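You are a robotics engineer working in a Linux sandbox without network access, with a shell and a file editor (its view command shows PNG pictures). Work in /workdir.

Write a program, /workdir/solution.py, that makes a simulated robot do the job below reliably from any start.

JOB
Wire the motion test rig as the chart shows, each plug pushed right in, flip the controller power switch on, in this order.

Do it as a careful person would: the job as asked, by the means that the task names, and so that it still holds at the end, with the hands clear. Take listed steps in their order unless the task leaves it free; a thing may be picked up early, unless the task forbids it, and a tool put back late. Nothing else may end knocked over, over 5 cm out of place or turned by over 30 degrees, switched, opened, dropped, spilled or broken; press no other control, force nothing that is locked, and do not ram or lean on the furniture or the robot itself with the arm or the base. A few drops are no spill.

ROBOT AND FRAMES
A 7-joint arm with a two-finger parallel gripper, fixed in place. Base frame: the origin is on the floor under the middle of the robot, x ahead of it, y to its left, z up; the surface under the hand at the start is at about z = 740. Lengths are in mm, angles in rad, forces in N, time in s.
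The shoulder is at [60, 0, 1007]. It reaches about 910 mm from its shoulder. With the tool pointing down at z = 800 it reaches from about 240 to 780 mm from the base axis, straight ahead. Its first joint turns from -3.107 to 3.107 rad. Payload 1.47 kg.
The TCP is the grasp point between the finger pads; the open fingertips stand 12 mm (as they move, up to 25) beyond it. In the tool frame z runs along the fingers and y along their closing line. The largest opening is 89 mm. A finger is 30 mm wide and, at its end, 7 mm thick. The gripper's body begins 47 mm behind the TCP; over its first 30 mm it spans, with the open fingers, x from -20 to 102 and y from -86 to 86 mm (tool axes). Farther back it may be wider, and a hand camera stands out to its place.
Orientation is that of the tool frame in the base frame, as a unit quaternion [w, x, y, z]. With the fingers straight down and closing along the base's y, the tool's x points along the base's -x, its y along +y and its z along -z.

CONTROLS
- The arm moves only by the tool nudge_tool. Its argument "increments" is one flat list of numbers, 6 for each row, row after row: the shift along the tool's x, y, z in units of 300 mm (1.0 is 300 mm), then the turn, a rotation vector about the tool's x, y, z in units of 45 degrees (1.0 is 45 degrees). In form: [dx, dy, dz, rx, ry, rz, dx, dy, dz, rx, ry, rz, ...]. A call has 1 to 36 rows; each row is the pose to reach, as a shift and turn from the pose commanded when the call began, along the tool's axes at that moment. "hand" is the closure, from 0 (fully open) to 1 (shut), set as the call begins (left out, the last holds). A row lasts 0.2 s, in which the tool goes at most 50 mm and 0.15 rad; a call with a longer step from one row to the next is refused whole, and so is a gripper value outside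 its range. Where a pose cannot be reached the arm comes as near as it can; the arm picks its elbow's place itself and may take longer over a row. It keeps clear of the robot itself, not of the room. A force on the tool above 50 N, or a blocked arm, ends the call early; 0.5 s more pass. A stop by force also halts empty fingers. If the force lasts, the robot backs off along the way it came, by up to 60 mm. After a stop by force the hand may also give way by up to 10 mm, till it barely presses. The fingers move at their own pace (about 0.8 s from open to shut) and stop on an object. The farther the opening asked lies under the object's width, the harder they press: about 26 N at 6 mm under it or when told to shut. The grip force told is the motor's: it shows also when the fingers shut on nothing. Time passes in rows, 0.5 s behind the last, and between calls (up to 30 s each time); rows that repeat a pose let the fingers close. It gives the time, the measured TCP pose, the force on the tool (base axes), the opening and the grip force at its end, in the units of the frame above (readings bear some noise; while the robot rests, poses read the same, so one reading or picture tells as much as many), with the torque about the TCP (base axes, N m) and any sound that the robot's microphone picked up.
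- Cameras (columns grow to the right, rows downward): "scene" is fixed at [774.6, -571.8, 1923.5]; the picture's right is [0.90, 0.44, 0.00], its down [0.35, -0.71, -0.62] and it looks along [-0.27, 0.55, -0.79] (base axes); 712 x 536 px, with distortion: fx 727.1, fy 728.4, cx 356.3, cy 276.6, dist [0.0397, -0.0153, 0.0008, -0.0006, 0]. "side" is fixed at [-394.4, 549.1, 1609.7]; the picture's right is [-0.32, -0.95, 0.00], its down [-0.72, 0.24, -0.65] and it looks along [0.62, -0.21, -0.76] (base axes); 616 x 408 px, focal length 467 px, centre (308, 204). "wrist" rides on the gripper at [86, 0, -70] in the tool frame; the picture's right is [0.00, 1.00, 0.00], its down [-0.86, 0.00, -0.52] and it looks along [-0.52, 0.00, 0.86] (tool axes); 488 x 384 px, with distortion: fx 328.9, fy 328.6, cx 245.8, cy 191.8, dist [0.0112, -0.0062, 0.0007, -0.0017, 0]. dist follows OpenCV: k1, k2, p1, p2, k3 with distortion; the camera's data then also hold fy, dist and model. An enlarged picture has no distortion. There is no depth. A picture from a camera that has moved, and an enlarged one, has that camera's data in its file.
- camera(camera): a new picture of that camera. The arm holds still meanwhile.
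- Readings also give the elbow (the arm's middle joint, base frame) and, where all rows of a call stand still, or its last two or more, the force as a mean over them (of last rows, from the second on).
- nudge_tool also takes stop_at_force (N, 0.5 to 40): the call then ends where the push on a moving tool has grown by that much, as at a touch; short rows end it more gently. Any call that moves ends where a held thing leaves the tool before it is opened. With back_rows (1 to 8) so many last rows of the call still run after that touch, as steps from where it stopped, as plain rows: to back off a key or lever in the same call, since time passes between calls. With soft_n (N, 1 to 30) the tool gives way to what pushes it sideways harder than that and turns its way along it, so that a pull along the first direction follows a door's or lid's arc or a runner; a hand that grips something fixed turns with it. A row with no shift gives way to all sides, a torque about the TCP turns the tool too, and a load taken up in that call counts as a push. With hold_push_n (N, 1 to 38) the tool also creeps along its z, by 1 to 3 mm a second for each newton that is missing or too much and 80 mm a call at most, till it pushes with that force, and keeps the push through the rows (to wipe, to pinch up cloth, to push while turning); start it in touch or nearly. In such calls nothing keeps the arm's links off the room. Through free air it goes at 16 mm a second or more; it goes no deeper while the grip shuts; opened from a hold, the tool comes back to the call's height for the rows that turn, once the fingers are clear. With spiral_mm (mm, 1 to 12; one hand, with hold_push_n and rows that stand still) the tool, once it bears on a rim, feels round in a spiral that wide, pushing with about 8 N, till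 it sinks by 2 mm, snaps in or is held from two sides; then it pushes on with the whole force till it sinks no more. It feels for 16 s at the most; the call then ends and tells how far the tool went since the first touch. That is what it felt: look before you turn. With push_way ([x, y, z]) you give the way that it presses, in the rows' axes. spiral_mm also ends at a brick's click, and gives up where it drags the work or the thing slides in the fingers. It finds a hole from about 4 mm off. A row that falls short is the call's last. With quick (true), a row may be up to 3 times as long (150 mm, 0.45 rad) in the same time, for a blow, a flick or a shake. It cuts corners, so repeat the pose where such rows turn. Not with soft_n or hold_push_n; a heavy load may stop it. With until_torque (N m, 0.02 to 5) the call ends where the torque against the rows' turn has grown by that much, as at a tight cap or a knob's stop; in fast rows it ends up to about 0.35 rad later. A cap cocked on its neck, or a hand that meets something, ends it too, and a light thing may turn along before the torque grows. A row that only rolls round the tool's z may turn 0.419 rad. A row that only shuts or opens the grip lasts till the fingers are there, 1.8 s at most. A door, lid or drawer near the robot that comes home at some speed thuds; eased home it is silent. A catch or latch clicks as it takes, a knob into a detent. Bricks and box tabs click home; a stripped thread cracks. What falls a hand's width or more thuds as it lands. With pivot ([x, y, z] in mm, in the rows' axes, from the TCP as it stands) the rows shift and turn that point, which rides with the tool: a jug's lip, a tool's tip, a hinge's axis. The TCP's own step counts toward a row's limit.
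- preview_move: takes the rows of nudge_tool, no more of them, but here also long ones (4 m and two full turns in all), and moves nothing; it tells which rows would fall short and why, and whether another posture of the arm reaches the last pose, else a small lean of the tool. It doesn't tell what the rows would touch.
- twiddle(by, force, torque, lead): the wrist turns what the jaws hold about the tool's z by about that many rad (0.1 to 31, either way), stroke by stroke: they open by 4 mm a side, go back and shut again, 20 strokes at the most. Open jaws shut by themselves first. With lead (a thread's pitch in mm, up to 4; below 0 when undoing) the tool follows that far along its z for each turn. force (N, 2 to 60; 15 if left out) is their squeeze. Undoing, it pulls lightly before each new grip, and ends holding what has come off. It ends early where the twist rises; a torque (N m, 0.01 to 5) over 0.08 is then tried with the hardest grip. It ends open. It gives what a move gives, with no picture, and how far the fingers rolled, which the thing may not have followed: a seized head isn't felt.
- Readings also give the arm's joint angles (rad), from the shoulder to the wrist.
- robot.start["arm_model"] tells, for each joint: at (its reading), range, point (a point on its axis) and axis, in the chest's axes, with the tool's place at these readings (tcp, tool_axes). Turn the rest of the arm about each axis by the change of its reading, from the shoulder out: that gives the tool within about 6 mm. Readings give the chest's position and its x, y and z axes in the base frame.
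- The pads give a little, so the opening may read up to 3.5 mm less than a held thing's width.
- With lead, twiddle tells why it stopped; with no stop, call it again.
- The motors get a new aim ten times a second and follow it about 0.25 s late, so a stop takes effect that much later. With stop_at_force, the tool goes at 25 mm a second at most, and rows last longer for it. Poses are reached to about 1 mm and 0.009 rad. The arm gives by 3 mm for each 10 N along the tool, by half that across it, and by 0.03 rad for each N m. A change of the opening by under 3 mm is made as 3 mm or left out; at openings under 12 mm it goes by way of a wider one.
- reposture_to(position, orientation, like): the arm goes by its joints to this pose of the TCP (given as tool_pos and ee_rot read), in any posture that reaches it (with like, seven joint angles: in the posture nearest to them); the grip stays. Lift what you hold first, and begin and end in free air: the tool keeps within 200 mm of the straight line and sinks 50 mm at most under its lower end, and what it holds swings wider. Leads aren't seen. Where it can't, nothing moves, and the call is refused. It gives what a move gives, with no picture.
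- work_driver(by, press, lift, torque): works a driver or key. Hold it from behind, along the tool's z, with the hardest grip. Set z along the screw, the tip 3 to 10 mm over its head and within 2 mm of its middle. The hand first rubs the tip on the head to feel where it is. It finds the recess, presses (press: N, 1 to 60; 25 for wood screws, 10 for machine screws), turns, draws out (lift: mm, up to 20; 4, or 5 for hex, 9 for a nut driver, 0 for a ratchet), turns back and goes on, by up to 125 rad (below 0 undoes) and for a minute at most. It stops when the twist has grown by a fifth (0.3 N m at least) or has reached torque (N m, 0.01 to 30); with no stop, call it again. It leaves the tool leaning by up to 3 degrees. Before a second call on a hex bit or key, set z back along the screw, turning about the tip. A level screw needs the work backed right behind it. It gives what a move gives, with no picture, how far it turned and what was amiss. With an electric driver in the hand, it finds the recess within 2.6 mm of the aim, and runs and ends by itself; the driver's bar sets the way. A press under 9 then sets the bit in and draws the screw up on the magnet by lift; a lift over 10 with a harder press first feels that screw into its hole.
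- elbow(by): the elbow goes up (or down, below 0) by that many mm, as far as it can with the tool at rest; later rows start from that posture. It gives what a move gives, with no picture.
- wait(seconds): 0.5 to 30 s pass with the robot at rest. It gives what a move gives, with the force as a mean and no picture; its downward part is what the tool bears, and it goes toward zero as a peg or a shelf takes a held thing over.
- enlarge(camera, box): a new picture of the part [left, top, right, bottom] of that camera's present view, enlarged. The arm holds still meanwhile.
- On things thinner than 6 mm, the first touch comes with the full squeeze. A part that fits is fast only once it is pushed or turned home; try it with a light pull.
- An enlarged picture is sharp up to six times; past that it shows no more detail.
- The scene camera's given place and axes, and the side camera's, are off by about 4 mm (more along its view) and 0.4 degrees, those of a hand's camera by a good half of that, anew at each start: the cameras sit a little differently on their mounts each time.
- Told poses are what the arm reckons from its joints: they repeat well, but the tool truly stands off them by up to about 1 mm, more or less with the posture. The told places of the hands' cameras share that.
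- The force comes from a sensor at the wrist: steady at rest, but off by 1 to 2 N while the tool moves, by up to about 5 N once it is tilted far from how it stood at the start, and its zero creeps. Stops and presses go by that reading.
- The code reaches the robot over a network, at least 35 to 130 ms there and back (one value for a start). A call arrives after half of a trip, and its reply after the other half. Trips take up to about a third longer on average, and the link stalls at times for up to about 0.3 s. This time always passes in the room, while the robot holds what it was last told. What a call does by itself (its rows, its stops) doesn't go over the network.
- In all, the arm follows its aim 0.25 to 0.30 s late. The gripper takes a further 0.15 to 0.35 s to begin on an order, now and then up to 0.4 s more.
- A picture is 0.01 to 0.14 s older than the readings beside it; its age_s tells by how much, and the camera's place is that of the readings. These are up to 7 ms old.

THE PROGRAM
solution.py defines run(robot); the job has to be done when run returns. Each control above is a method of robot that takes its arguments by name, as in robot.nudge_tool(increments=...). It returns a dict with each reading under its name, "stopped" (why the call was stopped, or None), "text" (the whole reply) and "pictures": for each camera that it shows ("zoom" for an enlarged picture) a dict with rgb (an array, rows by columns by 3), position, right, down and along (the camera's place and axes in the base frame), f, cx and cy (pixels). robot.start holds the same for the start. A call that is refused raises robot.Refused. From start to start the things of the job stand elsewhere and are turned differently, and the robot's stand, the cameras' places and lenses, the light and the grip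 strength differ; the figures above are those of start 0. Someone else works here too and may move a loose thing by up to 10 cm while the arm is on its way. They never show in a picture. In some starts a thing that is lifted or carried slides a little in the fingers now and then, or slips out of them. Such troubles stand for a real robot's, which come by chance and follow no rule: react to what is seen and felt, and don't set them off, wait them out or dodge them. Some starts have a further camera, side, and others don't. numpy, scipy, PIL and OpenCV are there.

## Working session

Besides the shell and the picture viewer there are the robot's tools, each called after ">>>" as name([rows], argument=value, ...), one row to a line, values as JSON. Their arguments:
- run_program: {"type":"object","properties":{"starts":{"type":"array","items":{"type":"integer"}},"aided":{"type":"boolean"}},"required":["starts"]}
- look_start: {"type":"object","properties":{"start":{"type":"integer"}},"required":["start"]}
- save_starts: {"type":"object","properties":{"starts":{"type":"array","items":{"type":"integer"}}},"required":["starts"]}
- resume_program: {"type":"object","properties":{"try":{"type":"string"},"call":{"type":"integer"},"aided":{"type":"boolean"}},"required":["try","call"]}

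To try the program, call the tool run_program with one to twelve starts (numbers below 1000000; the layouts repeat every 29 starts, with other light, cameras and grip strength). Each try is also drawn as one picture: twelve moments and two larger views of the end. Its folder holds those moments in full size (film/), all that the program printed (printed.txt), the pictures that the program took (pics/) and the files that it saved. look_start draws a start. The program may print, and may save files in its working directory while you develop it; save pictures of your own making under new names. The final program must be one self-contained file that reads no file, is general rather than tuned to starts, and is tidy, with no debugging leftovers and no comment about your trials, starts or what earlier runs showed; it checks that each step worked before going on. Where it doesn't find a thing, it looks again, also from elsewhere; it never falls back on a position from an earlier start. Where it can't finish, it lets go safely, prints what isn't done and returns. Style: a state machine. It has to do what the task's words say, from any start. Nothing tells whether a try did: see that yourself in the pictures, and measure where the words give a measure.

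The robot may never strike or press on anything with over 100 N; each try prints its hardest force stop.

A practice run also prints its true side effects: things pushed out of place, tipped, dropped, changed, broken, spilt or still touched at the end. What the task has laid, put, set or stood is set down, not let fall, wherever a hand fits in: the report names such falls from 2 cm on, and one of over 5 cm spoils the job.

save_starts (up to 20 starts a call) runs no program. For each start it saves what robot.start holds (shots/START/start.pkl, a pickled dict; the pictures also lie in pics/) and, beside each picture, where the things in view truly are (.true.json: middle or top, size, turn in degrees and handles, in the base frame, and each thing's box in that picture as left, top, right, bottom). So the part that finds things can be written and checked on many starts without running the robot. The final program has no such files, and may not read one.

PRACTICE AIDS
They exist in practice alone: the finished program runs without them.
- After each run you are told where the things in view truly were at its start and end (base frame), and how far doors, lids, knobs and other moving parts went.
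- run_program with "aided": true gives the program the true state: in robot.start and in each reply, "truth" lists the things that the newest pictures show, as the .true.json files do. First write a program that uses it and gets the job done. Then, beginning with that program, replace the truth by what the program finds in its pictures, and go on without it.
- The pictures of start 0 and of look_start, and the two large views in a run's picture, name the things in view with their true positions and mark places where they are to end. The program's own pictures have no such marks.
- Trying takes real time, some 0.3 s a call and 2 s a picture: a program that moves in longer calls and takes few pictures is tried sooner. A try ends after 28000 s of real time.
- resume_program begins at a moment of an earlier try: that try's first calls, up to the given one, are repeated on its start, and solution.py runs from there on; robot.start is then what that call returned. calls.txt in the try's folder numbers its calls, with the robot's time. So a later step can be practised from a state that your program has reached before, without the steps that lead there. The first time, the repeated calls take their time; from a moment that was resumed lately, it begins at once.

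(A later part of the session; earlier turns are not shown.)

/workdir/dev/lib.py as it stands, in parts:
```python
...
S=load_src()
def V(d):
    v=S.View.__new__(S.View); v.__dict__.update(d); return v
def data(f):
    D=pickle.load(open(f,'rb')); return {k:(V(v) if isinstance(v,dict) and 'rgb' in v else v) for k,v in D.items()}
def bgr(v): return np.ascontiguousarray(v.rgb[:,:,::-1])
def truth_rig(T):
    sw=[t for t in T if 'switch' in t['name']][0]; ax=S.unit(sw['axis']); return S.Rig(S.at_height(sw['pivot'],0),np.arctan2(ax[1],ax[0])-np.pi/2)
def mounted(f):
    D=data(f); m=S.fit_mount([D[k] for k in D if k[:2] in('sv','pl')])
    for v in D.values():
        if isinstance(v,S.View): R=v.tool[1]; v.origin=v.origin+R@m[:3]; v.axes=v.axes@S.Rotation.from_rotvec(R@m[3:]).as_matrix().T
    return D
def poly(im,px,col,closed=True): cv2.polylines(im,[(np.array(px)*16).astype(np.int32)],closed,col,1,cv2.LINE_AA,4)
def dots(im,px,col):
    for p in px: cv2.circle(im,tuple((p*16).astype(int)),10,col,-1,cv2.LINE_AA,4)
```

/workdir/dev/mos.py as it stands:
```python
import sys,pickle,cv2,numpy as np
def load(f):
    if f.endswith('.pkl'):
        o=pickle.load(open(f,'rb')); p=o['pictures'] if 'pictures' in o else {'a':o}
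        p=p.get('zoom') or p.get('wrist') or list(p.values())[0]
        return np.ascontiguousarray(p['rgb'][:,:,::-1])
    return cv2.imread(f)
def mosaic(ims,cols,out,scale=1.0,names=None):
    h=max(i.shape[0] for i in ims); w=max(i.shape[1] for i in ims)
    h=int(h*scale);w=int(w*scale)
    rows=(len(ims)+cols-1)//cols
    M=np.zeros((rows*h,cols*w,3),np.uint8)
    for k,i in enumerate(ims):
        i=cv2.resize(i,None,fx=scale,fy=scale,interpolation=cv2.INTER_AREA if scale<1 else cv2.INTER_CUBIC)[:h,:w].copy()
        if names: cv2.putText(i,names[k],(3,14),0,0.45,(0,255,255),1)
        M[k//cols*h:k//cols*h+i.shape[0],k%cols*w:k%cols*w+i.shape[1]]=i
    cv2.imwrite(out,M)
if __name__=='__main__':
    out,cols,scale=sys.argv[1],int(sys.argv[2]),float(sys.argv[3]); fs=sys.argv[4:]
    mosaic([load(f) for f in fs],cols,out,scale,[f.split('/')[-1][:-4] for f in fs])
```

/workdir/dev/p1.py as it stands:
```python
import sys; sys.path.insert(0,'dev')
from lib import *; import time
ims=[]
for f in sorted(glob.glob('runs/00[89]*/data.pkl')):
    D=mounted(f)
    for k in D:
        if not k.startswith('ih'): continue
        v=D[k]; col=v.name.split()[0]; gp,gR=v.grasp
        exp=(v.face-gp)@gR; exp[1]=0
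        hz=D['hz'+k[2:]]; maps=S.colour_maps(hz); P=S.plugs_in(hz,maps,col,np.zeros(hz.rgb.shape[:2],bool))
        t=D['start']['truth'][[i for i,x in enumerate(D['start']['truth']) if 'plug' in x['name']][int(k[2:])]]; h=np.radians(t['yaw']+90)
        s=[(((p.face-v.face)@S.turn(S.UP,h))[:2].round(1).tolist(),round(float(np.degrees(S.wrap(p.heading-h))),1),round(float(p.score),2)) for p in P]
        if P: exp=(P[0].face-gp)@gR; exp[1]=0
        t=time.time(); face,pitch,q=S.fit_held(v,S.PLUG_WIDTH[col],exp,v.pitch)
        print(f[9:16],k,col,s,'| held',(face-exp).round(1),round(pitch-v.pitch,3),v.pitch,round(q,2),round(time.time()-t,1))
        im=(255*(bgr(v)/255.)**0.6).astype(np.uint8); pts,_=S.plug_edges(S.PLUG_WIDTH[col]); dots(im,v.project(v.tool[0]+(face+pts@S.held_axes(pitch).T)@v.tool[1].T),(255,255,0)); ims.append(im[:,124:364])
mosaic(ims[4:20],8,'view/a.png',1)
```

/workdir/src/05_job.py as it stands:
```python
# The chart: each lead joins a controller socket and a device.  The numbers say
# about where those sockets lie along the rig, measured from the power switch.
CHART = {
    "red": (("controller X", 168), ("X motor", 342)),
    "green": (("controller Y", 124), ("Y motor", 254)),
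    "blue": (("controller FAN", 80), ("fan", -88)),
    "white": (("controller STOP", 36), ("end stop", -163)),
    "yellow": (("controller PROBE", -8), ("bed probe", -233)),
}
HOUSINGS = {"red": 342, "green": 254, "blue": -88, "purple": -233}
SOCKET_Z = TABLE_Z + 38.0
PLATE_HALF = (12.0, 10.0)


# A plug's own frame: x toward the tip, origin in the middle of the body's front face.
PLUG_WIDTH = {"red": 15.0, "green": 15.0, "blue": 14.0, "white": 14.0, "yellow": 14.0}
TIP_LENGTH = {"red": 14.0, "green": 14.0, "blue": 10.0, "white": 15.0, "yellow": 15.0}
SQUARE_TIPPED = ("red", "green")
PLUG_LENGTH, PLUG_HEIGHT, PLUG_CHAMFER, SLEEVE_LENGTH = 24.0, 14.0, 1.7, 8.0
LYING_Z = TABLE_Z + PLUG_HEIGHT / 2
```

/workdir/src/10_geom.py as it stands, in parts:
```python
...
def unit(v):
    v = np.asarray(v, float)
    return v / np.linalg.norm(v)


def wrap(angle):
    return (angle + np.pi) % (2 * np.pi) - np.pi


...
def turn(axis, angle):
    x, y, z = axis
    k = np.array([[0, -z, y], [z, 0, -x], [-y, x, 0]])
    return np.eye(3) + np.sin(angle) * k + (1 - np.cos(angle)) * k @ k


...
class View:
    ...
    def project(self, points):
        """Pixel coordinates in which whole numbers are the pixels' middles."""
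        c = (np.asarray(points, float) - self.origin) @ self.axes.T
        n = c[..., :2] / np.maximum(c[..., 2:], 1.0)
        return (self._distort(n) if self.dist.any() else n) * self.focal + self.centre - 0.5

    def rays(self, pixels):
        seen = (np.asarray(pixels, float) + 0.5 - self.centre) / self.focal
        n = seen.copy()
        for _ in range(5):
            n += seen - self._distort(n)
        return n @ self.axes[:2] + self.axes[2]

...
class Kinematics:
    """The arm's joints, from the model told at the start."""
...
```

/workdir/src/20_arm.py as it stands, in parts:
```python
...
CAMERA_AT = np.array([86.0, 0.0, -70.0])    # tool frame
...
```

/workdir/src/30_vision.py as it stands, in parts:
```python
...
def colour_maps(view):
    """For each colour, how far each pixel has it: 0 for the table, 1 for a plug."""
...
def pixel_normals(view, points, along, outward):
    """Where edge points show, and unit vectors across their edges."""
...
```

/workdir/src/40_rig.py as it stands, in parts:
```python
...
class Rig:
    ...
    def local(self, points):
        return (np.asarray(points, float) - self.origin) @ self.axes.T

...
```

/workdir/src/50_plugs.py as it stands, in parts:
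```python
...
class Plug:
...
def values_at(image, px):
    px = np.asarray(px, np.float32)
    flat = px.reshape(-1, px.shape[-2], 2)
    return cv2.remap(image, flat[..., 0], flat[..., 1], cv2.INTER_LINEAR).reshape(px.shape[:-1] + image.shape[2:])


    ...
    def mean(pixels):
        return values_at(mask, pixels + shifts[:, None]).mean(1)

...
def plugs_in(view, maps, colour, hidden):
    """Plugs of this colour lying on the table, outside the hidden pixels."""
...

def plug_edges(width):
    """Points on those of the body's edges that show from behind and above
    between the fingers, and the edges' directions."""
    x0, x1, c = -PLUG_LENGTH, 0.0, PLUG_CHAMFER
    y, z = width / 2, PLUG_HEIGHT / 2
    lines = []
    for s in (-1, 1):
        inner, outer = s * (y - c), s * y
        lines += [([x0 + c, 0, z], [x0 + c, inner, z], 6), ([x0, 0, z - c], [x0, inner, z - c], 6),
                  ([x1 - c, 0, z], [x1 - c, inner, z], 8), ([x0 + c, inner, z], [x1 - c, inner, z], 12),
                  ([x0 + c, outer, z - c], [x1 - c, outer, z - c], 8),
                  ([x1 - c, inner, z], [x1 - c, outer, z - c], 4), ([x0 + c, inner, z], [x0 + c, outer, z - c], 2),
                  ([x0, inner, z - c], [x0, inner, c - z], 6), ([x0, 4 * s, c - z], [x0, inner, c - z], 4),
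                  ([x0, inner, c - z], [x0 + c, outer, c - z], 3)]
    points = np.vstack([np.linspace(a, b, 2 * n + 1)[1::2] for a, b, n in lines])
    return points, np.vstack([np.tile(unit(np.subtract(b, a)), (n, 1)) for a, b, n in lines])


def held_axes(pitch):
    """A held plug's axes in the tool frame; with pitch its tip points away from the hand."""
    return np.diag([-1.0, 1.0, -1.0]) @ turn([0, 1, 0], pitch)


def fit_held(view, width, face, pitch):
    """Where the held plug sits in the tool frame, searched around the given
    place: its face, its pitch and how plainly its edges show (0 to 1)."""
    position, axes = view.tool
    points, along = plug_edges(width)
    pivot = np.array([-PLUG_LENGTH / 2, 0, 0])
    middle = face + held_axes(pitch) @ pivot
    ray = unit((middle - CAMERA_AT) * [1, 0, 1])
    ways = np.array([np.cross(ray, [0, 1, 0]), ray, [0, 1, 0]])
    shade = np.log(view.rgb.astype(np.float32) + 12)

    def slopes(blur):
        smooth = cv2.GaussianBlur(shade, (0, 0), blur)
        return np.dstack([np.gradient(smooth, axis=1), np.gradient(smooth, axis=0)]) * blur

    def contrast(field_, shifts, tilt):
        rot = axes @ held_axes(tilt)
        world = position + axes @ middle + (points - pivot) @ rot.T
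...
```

```bash
cd /workdir; python3 dev/p1.py 2>&1 | tail -30; python3 - <<'E'
import sys; sys.path.insert(0,'dev')
from lib import *
D=data('runs/008_start10/data.pkl')
for t in D['start']['truth']: print(t)
E
```

```text
start10 ih7 white [([2.3, -0.3], 0.3, 0.89)] | held [ 6.9 -0.  -4.9] 0.081 0.0 0.52 0.2
start10 ih1 red [([2.1, 0.3], -0.5, 1.3)] | held [-4.8  0.4  3.9] -0.037 0.0 0.72 0.2
start10 ih6 white [([0.5, 1.3], 0.5, 0.71)] | held [ 7.4  0.5 -6.5] 0.052 0.25 0.51 0.2
start10 ih2 green [([-0.5, 1.2], 0.6, 1.21)] | held [ 2.5  0.3 -6.8] -0.115 0.25 0.61 0.2
start15 ih8 yellow [([1.7, -0.1], 0.0, 1.27)] | held [-4.3 -0.6  4.4] -0.037 0.12 0.71 0.2
start15 ih9 yellow [([0.5, -1.5], 0.4, 1.27)] | held [-5.2  0.   4.5] -0.072 0.0 0.56 0.2
start15 ih6 white [([1.8, -0.2], -0.6, 0.71)] | held [-4.  -0.5  3.1] -0.016 0.12 0.67 0.2
start15 ih2 green [([1.7, -0.9], -0.4, 1.21)] | held [-3.8 -0.8  3.8] -0.012 0.12 0.75 0.2
start27 ih1 red [([1.7, 0.1], -0.2, 1.3)] | held [-5.   0.3  4. ] -0.04 0.0 0.74 0.2
start27 ih7 white [([1.8, 0.3], -0.2, 0.88)] | held [ 6.  -0.  -3.2] 0.209 0.0 0.49 0.2
start27 ih8 yellow [([1.3, 1.1], 0.6, 1.18)] | held [ 7.3  0.2 -5.7] 0.041 0.25 0.63 0.2
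start27 ih6 white [([1.2, 1.1], -0.0, 0.83)] | held [-7.3  0.8  8.5] 0.442 0.25 0.69 0.2
start28 ih2 green [([-0.6, -0.0], 0.3, 1.23)] | held [-5.1 -0.8  4.5] -0.038 0.0 0.74 0.2
start28 ih3 green [([-0.6, 1.8], -0.6, 1.3)] | held [-5.9 -0.3  4.9] -0.051 0.0 0.55 0.2
start28 ih9 yellow [([-0.5, 1.1], 0.6, 1.28)] | held [-4.1  0.1  5.1] -0.01 0.25 0.53 0.2
start28 ih6 white [([-1.0, -0.1], 0.4, 0.74)] | held [-7.  -0.5  9. ] 0.463 0.25 0.68 0.2
start4/ ih5 blue [([2.9, 1.1], -0.0, 1.3)] | held [-2.9  0.8  3.3] -0.013 0.25 0.7 0.2
start4/ ih7 white [([2.9, 0.4], 0.2, 0.98)] | held [ 6.4  0.2 -5.2] 0.05 0.12 0.56 0.2
start4/ ih2 green [([0.4, 0.9], 0.4, 1.19)] | held [ 5.6  0.4 -4.2] 0.055 0.12 0.64 0.2
start4/ ih4 blue [([0.3, 1.0], 0.3, 1.18)] | held [ 7.  -0.  -5.5] 0.067 0.0 0.65 0.2
start9/ ih1 red [([0.2, 0.9], 0.0, 1.3)] | held [ 5.7  0.3 -3.7] 0.071 0.0 0.63 0.3
start9/ ih0 red [([-0.9, -1.3], 0.8, 1.29)] | held [ 0.8 -0.2  0.1] 0.011 0.25 0.64 0.2
start9/ ih7 white [([0.4, 1.0], -0.3, 0.86)] | held [ 8.4  0.5 -6.1] 0.17 0.25 0.54 0.2
{'name': 'red lead', 'centre': [28.0, 563.0, 743.0], 'corners': [[149.0, 452.0, 747.0], [149.0, 452.0, 747.0], [-93.0, 674.0, 747.0], [-93.0, 674.0, 747.0]], 'top_z': 747.0}
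{'name': 'red plug', 'centre': [-108.0, 688.0, 747.0], 'size': [15.0, 14.0, 46.0], 'yaw': 47.0, 'tilt': 90, 'foot_top_z': [740.0, 754.0]}
{'name': 'red plug', 'centre': [165.0, 438.0, 747.0], 'size': [15.0, 14.0, 46.0], 'yaw': -131.0, 'tilt': 90, 'foot_top_z': [740.0, 754.0]}
{'name': 'green lead', 'centre': [148.0, 555.0, 744.0], 'corners': [[278.0, 453.0, 747.0], [277.0, 457.0, 746.0], [7.0, 641.0, 747.0], [7.0, 641.0, 747.0]], 'top_z': 747.0}
{'name': 'green plug', 'centre': [-12.0, 651.0, 747.0], 'size': [15.0, 14.0, 46.0], 'yaw': 63.0, 'tilt': 90, 'foot_top_z': [740.0, 754.0]}
{'name': 'green plug', 'centre': [293.0, 438.0, 747.0], 'size': [15.0, 14.0, 46.0], 'yaw': -135.0, 'tilt': 90, 'foot_top_z': [740.0, 754.0]}
{'name': 'blue lead', 'centre': [116.0, 512.0, 743.0], 'corners': [[187.0, 364.0, 747.0], [56.0, 664.0, 747.0], [56.0, 664.0, 747.0], [187.0, 364.0, 747.0]], 'top_z': 747.0}
{'name': 'blue plug', 'centre': [50.0, 682.0, 747.0], 'size': [14.0, 14.0, 42.0], 'yaw': 20.0, 'tilt': 90, 'foot_top_z': [740.0, 754.0]}
{'name': 'blue plug', 'centre': [195.0, 347.0, 747.0], 'size': [14.0, 14.0, 42.0], 'yaw': -153.0, 'tilt': 89, 'foot_top_z': [740.0, 754.0]}
{'name': 'white lead', 'centre': [263.0, 306.0, 743.0], 'corners': [[396.0, 209.0, 747.0], [396.0, 209.0, 747.0], [130.0, 401.0, 747.0], [130.0, 401.0, 747.0]], 'top_z': 747.0}
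{'name': 'white plug', 'centre': [113.0, 414.0, 747.0], 'size': [14.0, 14.0, 47.0], 'yaw': 54.0, 'tilt': 90, 'foot_top_z': [740.0, 754.0]}
{'name': 'white plug', 'centre': [414.0, 197.0, 747.0], 'size': [14.0, 14.0, 47.0], 'yaw': -126.0, 'tilt': 90, 'foot_top_z': [740.0, 754.0]}
{'name': 'yellow lead', 'centre': [578.0, 300.0, 743.0], 'corners': [[706.0, 198.0, 747.0], [706.0, 198.0, 747.0], [450.0, 403.0, 747.0], [450.0, 403.0, 747.0]], 'top_z': 747.0}
{'name': 'yellow plug', 'centre': [433.0, 416.0, 747.0], 'size': [14.0, 14.0, 47.0], 'yaw': 51.0, 'tilt': 90, 'foot_top_z': [740.0, 754.0]}
{'name': 'yellow plug', 'centre': [723.0, 185.0, 747.0], 'size': [14.0, 14.0, 47.0], 'yaw': -129.0, 'tilt': 90, 'foot_top_z': [740.0, 754.0]}
{'name': 'controller power switch', 'centre': [412.0, 512.0, 818.0], 'handles': [[410.0, 510.0, 824.0]], 'moves': 'turns', 'axis': [-0.71, 0.71, 0.0], 'pivot': [416.0, 516.0, 806.0], 'now': -0.0, 'shut_open': [0.0, 50.0]}
```

View /workdir/view/a.png

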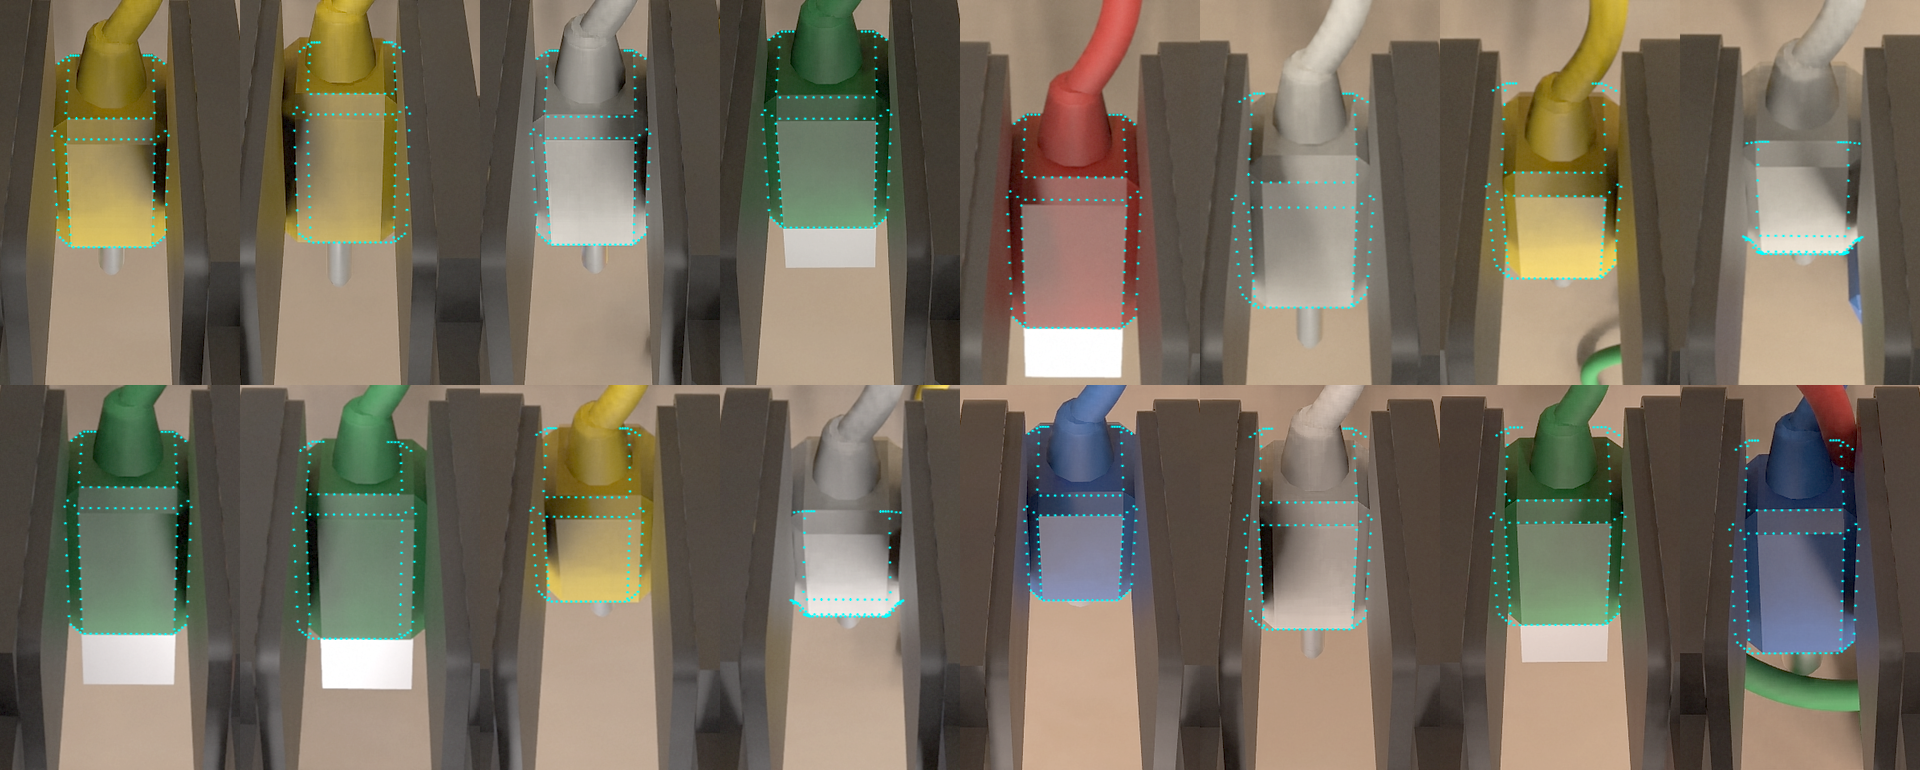

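```bash
cd /workdir; cat > dev/p2.py <<'E'
import sys; sys.path.insert(0,'dev')
from lib import *; import time, itertools
items=[]
for f in sorted(glob.glob('runs/00[89]*/data.pkl')):
    D=mounted(f)
    for k in D:
        if not k.startswith('ih'): continue
        v=D[k]; col=v.name.split()[0]; gp,gR=v.grasp
        hz=D['hz'+k[2:]]; maps=S.colour_maps(hz); P=S.plugs_in(hz,maps,col,np.zeros(hz.rgb.shape[:2],bool))
        exp=(P[0].face-gp)@gR; exp[1]=0
        items.append((f[9:16]+k,col,v,exp,hz,P[0]))
pickle.dump([(n,c,v.__dict__,e,hz.__dict__,p.__dict__) for n,c,v,e,hz,p in items],open('dev/ih.pkl','wb'))
ims=[]
for n,col,v,exp,hz,p in [items[i] for i in (8,7,12,19)]:
    im=(255*(bgr(v)/255.)**0.6).astype(np.uint8)[:,124:364]; ims.append(cv2.resize(im,None,fx=2,fy=2,interpolation=cv2.INTER_CUBIC))
mosaic(ims,4,'view/a.png',1)
E
python3 dev/p2.py
```

```text
(no output)
```

View /workdir/view/a.png

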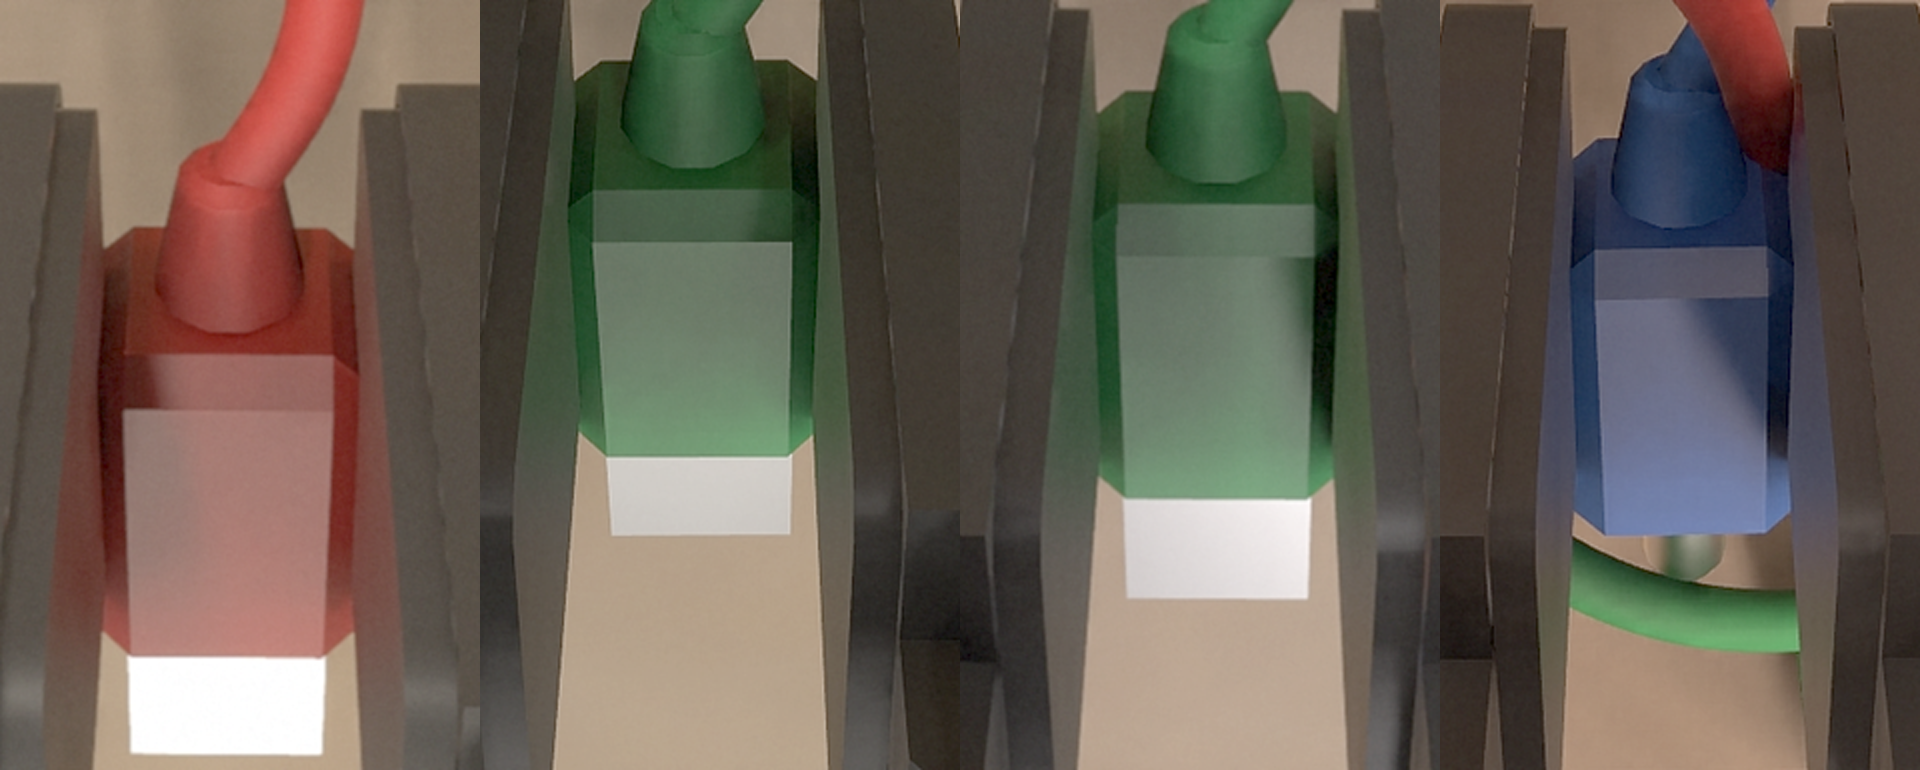

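```bash
cd /workdir; cat > dev/p3.py <<'E'
import sys; sys.path.insert(0,'dev')
from lib import *
I=pickle.load(open('dev/ih.pkl','rb'))
pts={8:dict(rb=[(137,228),(328,228)],rt=[(126,354),(333,354)],tr=[(124,409),(333,411)],tf=[(130,657),(326,656)],tip=[(132,754),(323,755)],side=[(100,370),(356,372)]),
7:dict(rb=[(603,61),(789,61)],rt=[(593,190),(791,189)],tr=[(593,242),(792,242)],tf=[(607,457),(791,456)],tip=[(612,535),(790,534)],side=[(569,208),(819,208)]),
12:dict(rb=[(1126,91),(1309,92)],rt=[(1117,203),(1314,205)],tr=[(1116,254),(1314,256)],tf=[(1124,498),(1311,500)],tip=[(1127,598),(1308,598)],side=[(1094,222),(1338,222)]),
19:dict(rb=[(1598,139),(1760,139)],rt=[(1595,249),(1767,247)],tr=[(1595,300),(1768,297)],tf=[(1606,535),(1766,532)],side=[(1572,268),(1792,265)])}
for j,i in enumerate((8,7,12,19)):
    n,col,v,exp,hz,p=I[i]; v=V(v); pos,R=v.tool; A=R@S.held_axes(v.pitch); o=pos+R@exp
    print(n,col,v.pitch,exp.round(1), v.opening)
    for k,zs in (('tr',[7]),('tf',[7]),('rt',[5.6,5]),('rb',[-5.6,-5]),('side',[5.6,5]),('tip',[4,3])):
        if k not in pts[i]: continue
        for z in zs:
            out=[]
            for x,y in pts[i][k]:
                px=np.array([(x-480*j+0.5)/2-0.5+124,(y+.5)/2-0.5]); r=v.rays(px)@A; c=(v.origin-o)@A; out.append(c+r*(z-c[2])/r[2])
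            print('  ',k,z,'x',round((out[0][0]+out[1][0])/2,2),'w',round(abs(out[0][1]-out[1][1]),2),'y',round((out[0][1]+out[1][1])/2,2))
E
python3 dev/p3.py
```

```text
start27ih1 red 0.0 [-21.4   0.   21. ] 15.2
   tr 7 x -22.0 w 10.86 y 0.4
   tf 7 x -2.29 w 11.13 y 0.4
   rt 5.6 x -24.6 w 10.74 y 0.45
   rt 5 x -23.99 w 10.82 y 0.44
   rb -5.6 x -23.1 w 10.85 y 0.57
   rb -5 x -23.64 w 10.78 y 0.57
   side 5.6 x -23.37 w 13.36 y 0.37
   side 5 x -22.75 w 13.46 y 0.37
   tip 4 x 10.92 w 11.7 y 0.37
   tip 3 x 12.36 w 11.85 y 0.36
start15ih2 green 0.12 [-19.1   0.   24.4] 15.1
   tr 7 x -21.98 w 10.88 y -0.73
   tf 7 x -2.2 w 11.12 y -0.58
   rt 5.6 x -24.66 w 10.77 y -0.75
   rt 5 x -23.98 w 10.86 y -0.76
   rb -5.6 x -23.17 w 10.98 y -0.69
   rb -5 x -23.77 w 10.9 y -0.67
   side 5.6 x -23.15 w 13.71 y -0.66
   side 5 x -22.45 w 13.82 y -0.67
   tip 4 x 10.77 w 11.62 y -0.61
   tip 3 x 12.34 w 11.77 y -0.64
start28ih2 green 0.0 [-17.9   0.   22.1] 14.8
   tr 7 x -21.81 w 10.9 y -0.71
   tf 7 x -2.1 w 11.19 y -0.6
   rt 5.6 x -24.26 w 10.84 y -0.69
   rt 5 x -23.71 w 10.91 y -0.7
   rb -5.6 x -22.99 w 10.95 y -0.66
   rb -5 x -23.48 w 10.89 y -0.65
   side 5.6 x -22.93 w 13.5 y -0.67
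   side 5 x -22.38 w 13.59 y -0.68
   tip 4 x 10.78 w 11.63 y -0.64
   tip 3 x 12.07 w 11.76 y -0.65
start4/ih4 blue 0.0 [-20.6   0.   22. ] 14.1
   tr 7 x -21.68 w 9.95 y 0.71
   tf 7 x -1.61 w 9.99 y 1.01
   rt 5.6 x -24.27 w 9.88 y 0.69
   rt 5 x -23.7 w 9.95 y 0.69
   rb -5.6 x -22.81 w 10.1 y 0.64
   rb -5 x -23.32 w 10.04 y 0.64
   side 5.6 x -22.83 w 12.72 y 0.75
   side 5 x -22.25 w 12.81 y 0.75
```

```bash
cd /workdir; sed -i 's/24.0, 14.0, 1.7, 8.0/24.0, 14.0, 2.0, 8.0/' src/05_job.py
python3 - <<'E'
s=open('src/50_plugs.py').read()
i=s.index('def plug_edges')
s=s[:i]+'''def plug_edges(width):
    """Points on those of the body's edges that show from behind and above
    between the fingers, and the edges' directions."""
    rear, c = -PLUG_LENGTH, PLUG_CHAMFER
    top, lines = PLUG_HEIGHT / 2, []
    for s in (-1, 1):
        y = s * (width / 2 - c)
        lines += [([rear + c, 0, top], [rear + c, y, top], 7), ([rear, 0, top - c], [rear, y, top - c], 7),
                  ([-c, 0, top], [-c, y, top], 9), ([rear + c, y, top], [-c, y, top], 14),
                  ([-c, y, top], [-c, y + s, top - 1], 2), ([rear, y, top], [rear + c, y, top], 2),
                  ([rear, y, top - c], [rear, y, c - top], 5), ([rear, y - s, c - top], [rear, y, c - top], 2),
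                  ([rear, y, c - top], [rear + 1, y + s, c - top], 2)]
    points = np.vstack([np.linspace(a, b, 2 * n + 1)[1::2] for a, b, n in lines])
    return points, np.vstack([np.tile(unit(np.subtract(b, a)), (n, 1)) for a, b, n in lines])


def held_axes(pitch):
    """A held plug's axes in the tool frame; with pitch its tip points away from the hand."""
    return np.diag([-1.0, 1.0, -1.0]) @ turn([0, 1, 0], pitch)


def fit_held(view, width, face, pitch):
    """Where the held plug sits in the tool frame, searched around the given
    place: its face, its pitch and how plainly its edges show (0 to 1)."""
    position, axes = view.tool
    points, along = plug_edges(width)
    pivot = np.array([-PLUG_LENGTH / 2, 0, 0])
    middle = face + held_axes(pitch) @ pivot
    ray = unit((middle - CAMERA_AT) * [1, 0, 1])
    ways = np.array([np.cross(ray, [0, 1, 0]), ray, [0, 1, 0]])
    shade = np.log(view.rgb.astype(np.float32) + 12)

    def slopes(blur):
        smooth = cv2.GaussianBlur(shade, (0, 0), blur)
        return np.dstack([np.gradient(smooth, axis=1), np.gradient(smooth, axis=0)]) * blur

    def contrast(field_, shifts, tilt):
        rot = axes @ held_axes(tilt)
        world = position + axes @ middle + (points - pivot) @ rot.T
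        _, normals = pixel_normals(view, world, along @ rot.T, along @ rot.T)
        g = values_at(field_, view.project(world + (shifts @ ways @ axes.T)[:, None]))
        across = np.linalg.norm(g[..., :3] * normals[:, :1] + g[..., 3:] * normals[:, 1:], axis=-1)
        return (across / (across + 0.05)).mean(1)

    def surprise(shifts, tilt):
        """The plug seldom moves along the line of sight without moving across it too."""
        moved = 1.5 + np.abs(shifts[:, 0]) + 8 * abs(tilt - pitch)
        return 0.012 * (shifts[:, 1] / moved) ** 2 + 0.003 * moved

    coarse, fine = slopes(2.5), slopes(1.3)
    shifts = np.array(list(itertools.product(np.arange(-9, 9, 0.33), (-6, -3, 0, 3, 6), np.arange(-1.6, 1.7, 0.4))))
    tilts = pitch + np.arange(-0.48, 0.49, 0.04)
    grid = np.array([contrast(coarse, shifts, tilt) - surprise(shifts, tilt) for tilt in tilts])
    fits = []
    for k in np.argsort(-grid.max(1))[:5]:
        start = np.r_[shifts[grid[k].argmax()], tilts[k]]
        simplex = np.vstack([start, start + np.diag([0.2, 1.0, 0.2, 0.02])])
        fits.append(minimize(lambda x: (surprise(x[None, :3], x[3]) - contrast(fine, x[None, :3], x[3]))[0], start,
                             method="Nelder-Mead", options={"initial_simplex": simplex, "xatol": 0.005, "fatol": 1e-4}))
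    best = min(fits, key=lambda fit: fit.fun)
    return middle + best.x[:3] @ ways - held_axes(best.x[3]) @ pivot, best.x[3], -best.fun
'''
s=s.replace("([rear, y, top], [rear + c, y, top], 2)","([rear, y, top - c], [rear + c, y, top], 2)")
open('src/50_plugs.py','w').write(s)
E
cat > dev/p4.py <<'E'
import sys; sys.path.insert(0,'dev')
from lib import *; import time
I=pickle.load(open('dev/ih.pkl','rb')); ims=[]; rng=np.random.default_rng(0)
for n,col,v,exp,hz,p in I:
    v=V(v); t=time.time(); face,pitch,q=S.fit_held(v,S.PLUG_WIDTH[col],exp,v.pitch); t=time.time()-t
    d=np.array([rng.uniform(-5,5),0,rng.uniform(-3,3)]); dp=rng.uniform(-.25,.25)
    f2,p2,q2=S.fit_held(v,S.PLUG_WIDTH[col],exp+d,v.pitch+dp)
    print(n,col,(face-exp).round(1),round(pitch-v.pitch,3),v.pitch,round(q,2),round(t,1),'| perturbed',(f2-exp).round(1),round(p2-v.pitch,3),round(q2,2))
    im=(255*(bgr(v)/255.)**0.6).astype(np.uint8); pts,_=S.plug_edges(S.PLUG_WIDTH[col]); dots(im,v.project(v.tool[0]+(face+pts@S.held_axes(pitch).T)@v.tool[1].T),(255,255,0)); ims.append(im[:,124:364])
mosaic(ims[4:20],8,'view/a.png',1)
E
python3 dev/p4.py
```

```text
start10ih7 white [-0.3  0.5  0.1] 0.003 0.0 0.74 0.6 | perturbed [-0.3  0.5  0.2] 0.002 0.73
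start10ih1 red [-0.6  0.5  0.6] 0.01 0.0 0.84 0.6 | perturbed [-1.   0.5  0.9] 0.009 0.83
start10ih6 white [-0.4  1.1 -0.2] 0.005 0.25 0.78 0.6 | perturbed [-0.4  1.1 -0.2] 0.005 0.78
start10ih2 green [-0.8  0.9  0.5] 0.008 0.25 0.83 0.6 | perturbed [-1.2  0.9  0.8] 0.005 0.81
start15ih8 yellow [ 0.1 -0.5  0.6] 0.008 0.12 0.81 0.6 | perturbed [ 0.8 -0.4  0. ] 0.013 0.78
start15ih9 yellow [ 0.2 -1.4  0.2] -0.006 0.0 0.76 0.6 | perturbed [-0.6 -1.4  0.8] -0.015 0.75
start15ih6 white [-0.4 -0.4 -0.1] 0.0 0.12 0.8 0.6 | perturbed [-0.9 -0.4  0.3] -0.005 0.79
start15ih2 green [-0.2 -0.8  0.4] 0.003 0.12 0.86 0.6 | perturbed [-0.9 -0.8  1. ] -0.003 0.85
start27ih1 red [-0.5  0.4  0.6] 0.007 0.0 0.84 0.6 | perturbed [-0.7  0.4  0.8] 0.005 0.82
start27ih7 white [-0.5  0.6  0.3] 0.003 0.0 0.68 0.7 | perturbed [-0.5  0.6  0.3] 0.002 0.67
start27ih8 yellow [-0.1  0.9 -0.1] -0.002 0.25 0.81 0.6 | perturbed [ 0.1  0.9 -0.2] -0.001 0.8
start27ih6 white [0.1 0.7 0.2] -0.007 0.25 0.76 0.6 | perturbed [0.2 0.7 0.1] -0.006 0.75
start28ih2 green [-0.6 -0.7  0.7] 0.014 0.0 0.83 0.6 | perturbed [-0.9 -0.7  0.9] 0.012 0.82
start28ih3 green [-0.4  1.3  0.3] 0.01 0.0 0.8 0.6 | perturbed [-1.2  1.2  1. ] 0.003 0.8
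start28ih9 yellow [0.2 1.6 1. ] 0.011 0.25 0.78 0.6 | perturbed [0.7 1.6 0.6] 0.014 0.78
start28ih6 white [-0.2 -0.5  0.8] 0.008 0.25 0.76 0.6 | perturbed [ 1.3 -0.5 -0.4] 0.017 0.74
start4/ih5 blue [0.4 0.8 0. ] -0.009 0.25 0.81 0.6 | perturbed [0.3 0.8 0.1] -0.01 0.8
start4/ih7 white [-0.   1.  -0.3] -0.008 0.12 0.71 0.7 | perturbed [-0.7  1.   0.3] -0.015 0.69
start4/ih2 green [-0.1  1.1  0.3] 0.003 0.12 0.86 0.7 | perturbed [-0.4  1.1  0.6] 0.001 0.85
start4/ih4 blue [-0.   0.8 -0.4] -0.004 0.0 0.8 0.7 | perturbed [ 0.2  0.8 -0.6] -0.002 0.79
start9/ih1 red [-0.4  1.   0.4] 0.004 0.0 0.82 0.7 | perturbed [-0.8  1.   0.8] -0.0 0.82
start9/ih0 red [ 0.1 -0.6  0.5] 0.002 0.25 0.83 0.7 | perturbed [ 0.4 -0.6  0.2] 0.003 0.82
start9/ih7 white [-0.3  1.1  0.4] -0.01 0.25 0.72 0.7 | perturbed [-1.6  1.1  1.6] -0.018 0.7
```

```bash
cd /workdir; sed -i 's/np.arange(-1.6, 1.7, 0.4)/np.arange(-2.4, 2.5, 0.4)/' src/50_plugs.py; ls shots/0 shots/0/pics; cat > dev/lay.py <<'E'
import sys; sys.path.insert(0,'dev')
from lib import *; import json
for s in range(29):
    st=pickle.load(open(f'shots/{s}/start.pkl','rb'))
    T={}
    for f in glob.glob(f'shots/{s}/pics/*.true.json'):
        J=json.load(open(f)); J=J if isinstance(J,list) else J.get('things',J)
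        for t in J: T[(t['name'],tuple(t['centre']))]=t
    T=list(T.values()); rig=truth_rig(T); rig.origin=rig.world([0,-30,0]); K=S.Kinematics(st); sh=rig.local(K.shoulder)
    out=[]
    for c in S.CHART:
        P=sorted([t for t in T if t['name']==c+' plug'],key=lambda t:rig.local(t['centre'])[0])
        out.append(c[0]+' '+' '.join('(%4d,%4d,%4d)'%(*rig.local(t['centre'])[:2],np.degrees(S.wrap(np.radians(t['yaw']+90)-rig.heading))) for t in P))
    print('%2d sh(%4d,%4d)'%(s,*sh[:2]),'|'.join(out))
E
python3 dev/lay.py
```

```text
shots/0:
pics
start.pkl

shots/0/pics:
000_scene.json
000_scene.png
000_scene.true.json
000_side.json
000_side.png
000_side.true.json
000_wrist.json
000_wrist.png
000_wrist.true.json
 0 sh(  37,-536) r (  43, -85, -83) ( 411,-129,  96)|g ( 121,-251, -97) ( 488,-205,  83)|b ( 168, -58,-101) ( 528,  13,  78)|w (-434,-165, -89) ( -64,-172,  91)|y (-259,-148,-106) (  96, -45,  73)
 1 sh(  87,-586) r ( 230, -78, -77) ( 590,-161, 103)|g (  90,-220,-104) ( 450,-131,  76)|b (  50, -49, -87) ( 416, -68,  93)|w (-394,-167,-109) ( -43, -49,  71)|y (-260,-138, -95) ( 108,-108,  85)
 2 sh(  38,-586) r (  21, -97, -73) ( 374,-206, 108)|g (  88,-225, -97) ( 456,-182,  83)|b (  51, -40, -97) ( 415,   3,  83)|w (-226, -51, -87) ( 140, -84,  95)|y (-379,-172,-111) ( -36, -45,  62)
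 3 sh(  87,-536) r ( 113,-253, -90) ( 473,-198,  88)|g (  91,-192, -87) ( 455,-252,  96)|b ( 205, -47, -92) ( 572, -35,  88)|w (-482, -86, -96) (-113, -49,  83)|y (-330,-141,-100) (  34, -75,  80)
 4 sh( -12,-537) r ( 205,-141, -83) ( 572,-179,  96)|g ( 122,-110, -76) ( 481,-201, 104)|b (  53,-233, -98) ( 417,-182,  81)|w (-429, -88, -91) ( -67,-153, 113)|y (-286,-116, -96) (  74, -37,  81)
 5 sh( -62,-586) r ( 162,-206,-102) ( 523,-127,  78)|g (  53, -74, -99) ( 419, -15,  81)|b ( 123, -93,-102) ( 482, -16,  78)|w (-321,-190, -89) (  49,-196,  91)|y (-403, -61, -76) ( -43,-152, 104)
 6 sh(  36,-586) r ( 141,-223, -93) ( 511,-202,  83)|g (  52,-125, -81) ( 417,-184,  98)|b ( 129, -69, -98) ( 492, -21,  81)|w (-366,-168,-109) ( -19, -49,  65)|y (-304,-100, -77) (  57,-162,  99)
 7 sh(  86,-636) r (  38,-192, -85) ( 396,-213, 106)|g ( 105,-242, -94) ( 471,-205,  85)|b ( 111, -95, -96) ( 475, -55,  83)|w (-423,-188, -89) ( -52,-193,  91)|y (-354, -47, -81) (  11,-104,  99)
 8 sh( -12,-537) r (  67,-192, -81) ( 432,-252,  99)|g ( 166,-158,-104) ( 525, -66,  76)|b (  20, -37, -74) ( 373,-138, 106)|w (-413,-164, -83) ( -44,-204,  96)|y (-204,-150,-101) ( 160, -81,  78)
 9 sh( -70,-519) r ( 100,-224, -90) ( 471,-228,  90)|g (  14, -63, -89) ( 385, -70,  90)|b ( 151, -51,-108) ( 499,  63,  72)|w (-272,-180,-107) (  82, -70,  72)|y (-419,  10, -81) ( -53, -50,  99)
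10 sh(-113,-586) r ( 122,-202, -86) ( 492,-218,  91)|g (  31,-112, -90) ( 398,-177, 108)|b (  36,-245,-108) ( 376,-111,  65)|w (-224,-196, -81) ( 142,-256,  99)|y (-451,  13, -83) ( -82, -28,  96)
11 sh( -70,-519) r (  41,-150, -80) ( 407,-211,  99)|g ( 104,-145, -91) ( 475,-133,  88)|b (   9, -27, -87) ( 376, -44,  93)|w (-299, -75, -87) (  71, -97,  93)|y (-401,-135, -98) ( -34, -81,  81)
12 sh(  37,-536) r ( 231, -73, -70) ( 579,-190, 108)|g (  23, -86, -99) ( 388, -26,  81)|b ( 104,-105, -90) ( 472,-100,  91)|w (-294, -77, -74) (  61,-181, 106)|y (-375,-151, -94) (  -5,-125,  86)
13 sh(  87,-586) r ( 134,-220, -88) ( 504,-236,  93)|g ( 128, -43, -74) ( 486,-139, 104)|b ( 193, -87,-105) ( 542,  23,  72)|w (-296, -88, -94) (  68, -81,  89)|y (-362, -44, -78) (   2,-102,  95)
14 sh( -12,-636) r ( 150,-225, -92) ( 520,-211,  88)|g (  38, -66, -76) ( 395,-160, 101)|b ( 151,-117, -94) ( 520,-118,  91)|w (-445,-143,-106) ( -89, -42,  73)|y (-345,-129, -87) (  25,-146,  93)
15 sh( -12,-537) r ( 159,-199,-103) ( 519,-112,  77)|g ( 153,-155, -79) ( 516,-225, 101)|b (  82, -54, -80) ( 441,-120,  99)|w (-412, -65, -86) ( -42, -87,  94)|y (-311,-138, -94) (  58,-114,  86)
16 sh( -12,-586) r ( 120,-252, -89) ( 490,-256,  91)|g (  35,-135, -86) ( 403,-163,  94)|b ( 135, -84, -94) ( 501, -61,  86)|w (-333,-256, -98) (  35,-207,  81)|y (-370,-118,-100) (  -4, -56,  80)
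17 sh( -12,-586) r (  86,-224, -92) ( 456,-211,  88)|g ( 176, -64, -72) ( 526,-181, 108)|b (  67, -80, -91) ( 434, -73,  89)|w (-247,-166,-110) ( 101, -40,  70)|y (-443,  32, -74) ( -86, -67, 106)
18 sh(  37,-636) r ( 164,-205, -83) ( 532,-247,  96)|g ( 188, -64, -74) ( 548,-141,  99)|b (  88,-103, -88) ( 449, -81,  85)|w (-436, -70, -73) ( -81,-175, 107)|y (-373, -47, -81) (  -6,-106,  99)
19 sh(  37,-536) r ( 165,-230, -90) ( 535,-228,  90)|g (  71,-113,-101) ( 433, -40,  78)|b ( 176, -56, -81) ( 538,-117,  99)|w (-301,-205, -87) (  67,-223,  93)|y (-320, -49, -86) (  49, -74,  94)
20 sh( -12,-635) r ( 102,-119, -74) ( 455,-228, 109)|g ( 127,-180, -89) ( 490,-138,  88)|b (  92, -28, -88) ( 458, -41,  91)|w (-414,-138,-101) ( -51, -65,  78)|y (-388, -65, -83) ( -19,-108,  96)
21 sh( -70,-519) r ( 160,-204, -99) ( 511, -98,  72)|g ( 119,-119, -86) ( 485,-147,  85)|b (  42, -49, -82) ( 405, -98,  98)|w (-412,-105, -75) ( -53,-200, 104)|y (-333,-135, -90) (  37,-130,  89)
22 sh(  36,-586) r (  57,-163, -94) ( 425,-135,  86)|g ( 162,-155, -95) ( 531,-124,  85)|b ( 160, -93,-105) ( 514,   3,  75)|w (-302,-183, -85) (  66,-216,  95)|y (-405,-151, -98) ( -38, -97,  81)
23 sh(  86,-636) r (  73,-180, -89) ( 438,-194,  91)|g (  45,-225, -99) ( 401,-156,  86)|b ( 156, -44, -80) ( 516,-106,  99)|w (-437,-178, -90) ( -91, -65,  73)|y (-339,-110, -94) (  33,-112,  86)
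24 sh(  36,-586) r (  96,-211, -88) ( 466,-221,  91)|g ( 109,-180, -90) ( 479,-180,  90)|b ( 108,-107,-108) ( 457,   6,  72)|w (-331,-245,-102) (  31,-167,  78)|y (-368,-177, -97) (   0,-129,  83)
25 sh( -62,-536) r (  66,-163, -77) ( 426,-249, 103)|g ( 101,-241,-107) ( 455,-131,  73)|b ( 127, -80, -96) ( 491, -40,  83)|w (-309, -73, -89) (  60, -78,  91)|y (-409,-109, -88) ( -38,-124,  91)
26 sh( -62,-536) r ( 154,-242, -88) ( 524,-252,  91)|g (  73, -68, -94) ( 441, -40,  86)|b (  52, -29, -81) ( 413, -88,  99)|w (-354, -73, -74) (  -9,-205, 109)|y (-386,-157, -99) ( -26, -81,  78)
27 sh( -62,-636) r ( 144,-257, -96) ( 511,-217,  83)|g (  67,-123,-102) ( 429, -49,  78)|b (  73,-169, -86) ( 438,-193,  94)|w (-381,-240,-101) ( -18,-167,  78)|y (-387, -43, -83) ( -19, -88,  96)
28 sh( -62,-536) r ( 167,-206,-103) ( 528,-123,  77)|g (  36,-252, -90) ( 405,-250,  90)|b (  74, -40,-100) ( 435,  22,  80)|w (-348, -88, -90) (  23, -89,  90)|y (-248,-137, -95) ( 121,-108,  86)
```

View /workdir/start0/pics/000_scene.png

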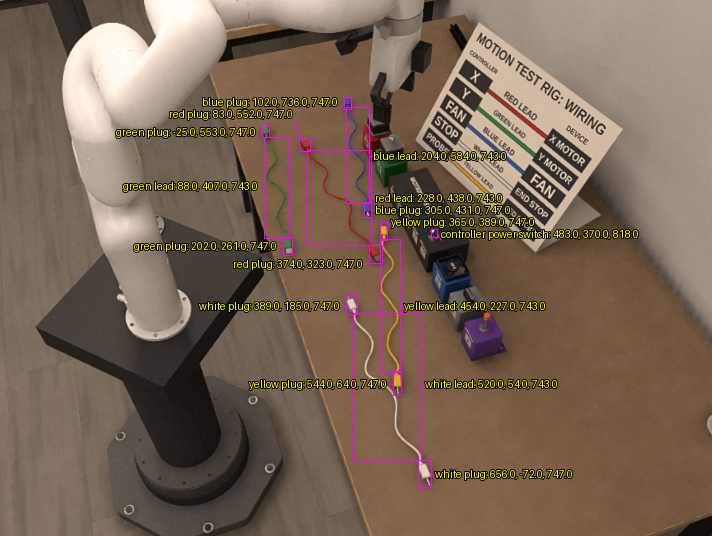

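```bash
cd /workdir; cat > dev/r2.py <<'E'
import sys; sys.path.insert(0,'dev')
from lib import *; import itertools
D=mounted('runs/008_start10/data.pkl')
rig=truth_rig(D['start']['truth']); rig.origin=rig.world([0,-30,0])
B=[(-35,195,0,60,740,806),(316,368,0,60,740,806),(228,280,0,60,740,806),(321,363,9,51,806,846),(-114,-62,0,60,740,806),(-186,-141,0,60,740,806),(-258,-208,0,60,740,806)]
ims=[]
for k in ('sv0','sv1','sv2','pl0','pl1','pl3'):
    v=D[k]; im=cv2.resize((255*(bgr(v)/255.)**0.7).astype(np.uint8),None,fx=1.35,fy=1.35,interpolation=cv2.INTER_CUBIC)
    for b in B:
        C=np.array(list(itertools.product(b[:2],b[2:4],b[4:])))
        for i,j in itertools.combinations(range(8),2):
            if (C[i]!=C[j]).sum()==1: poly(im,(v.project(rig.world(C[[i,j]]))+.5)*1.35-.5,(0,255,255),False)
    ims.append(im)
mosaic(ims,3,'view/a.png',1)
E
python3 dev/r2.py
```

```text
(no output)
```

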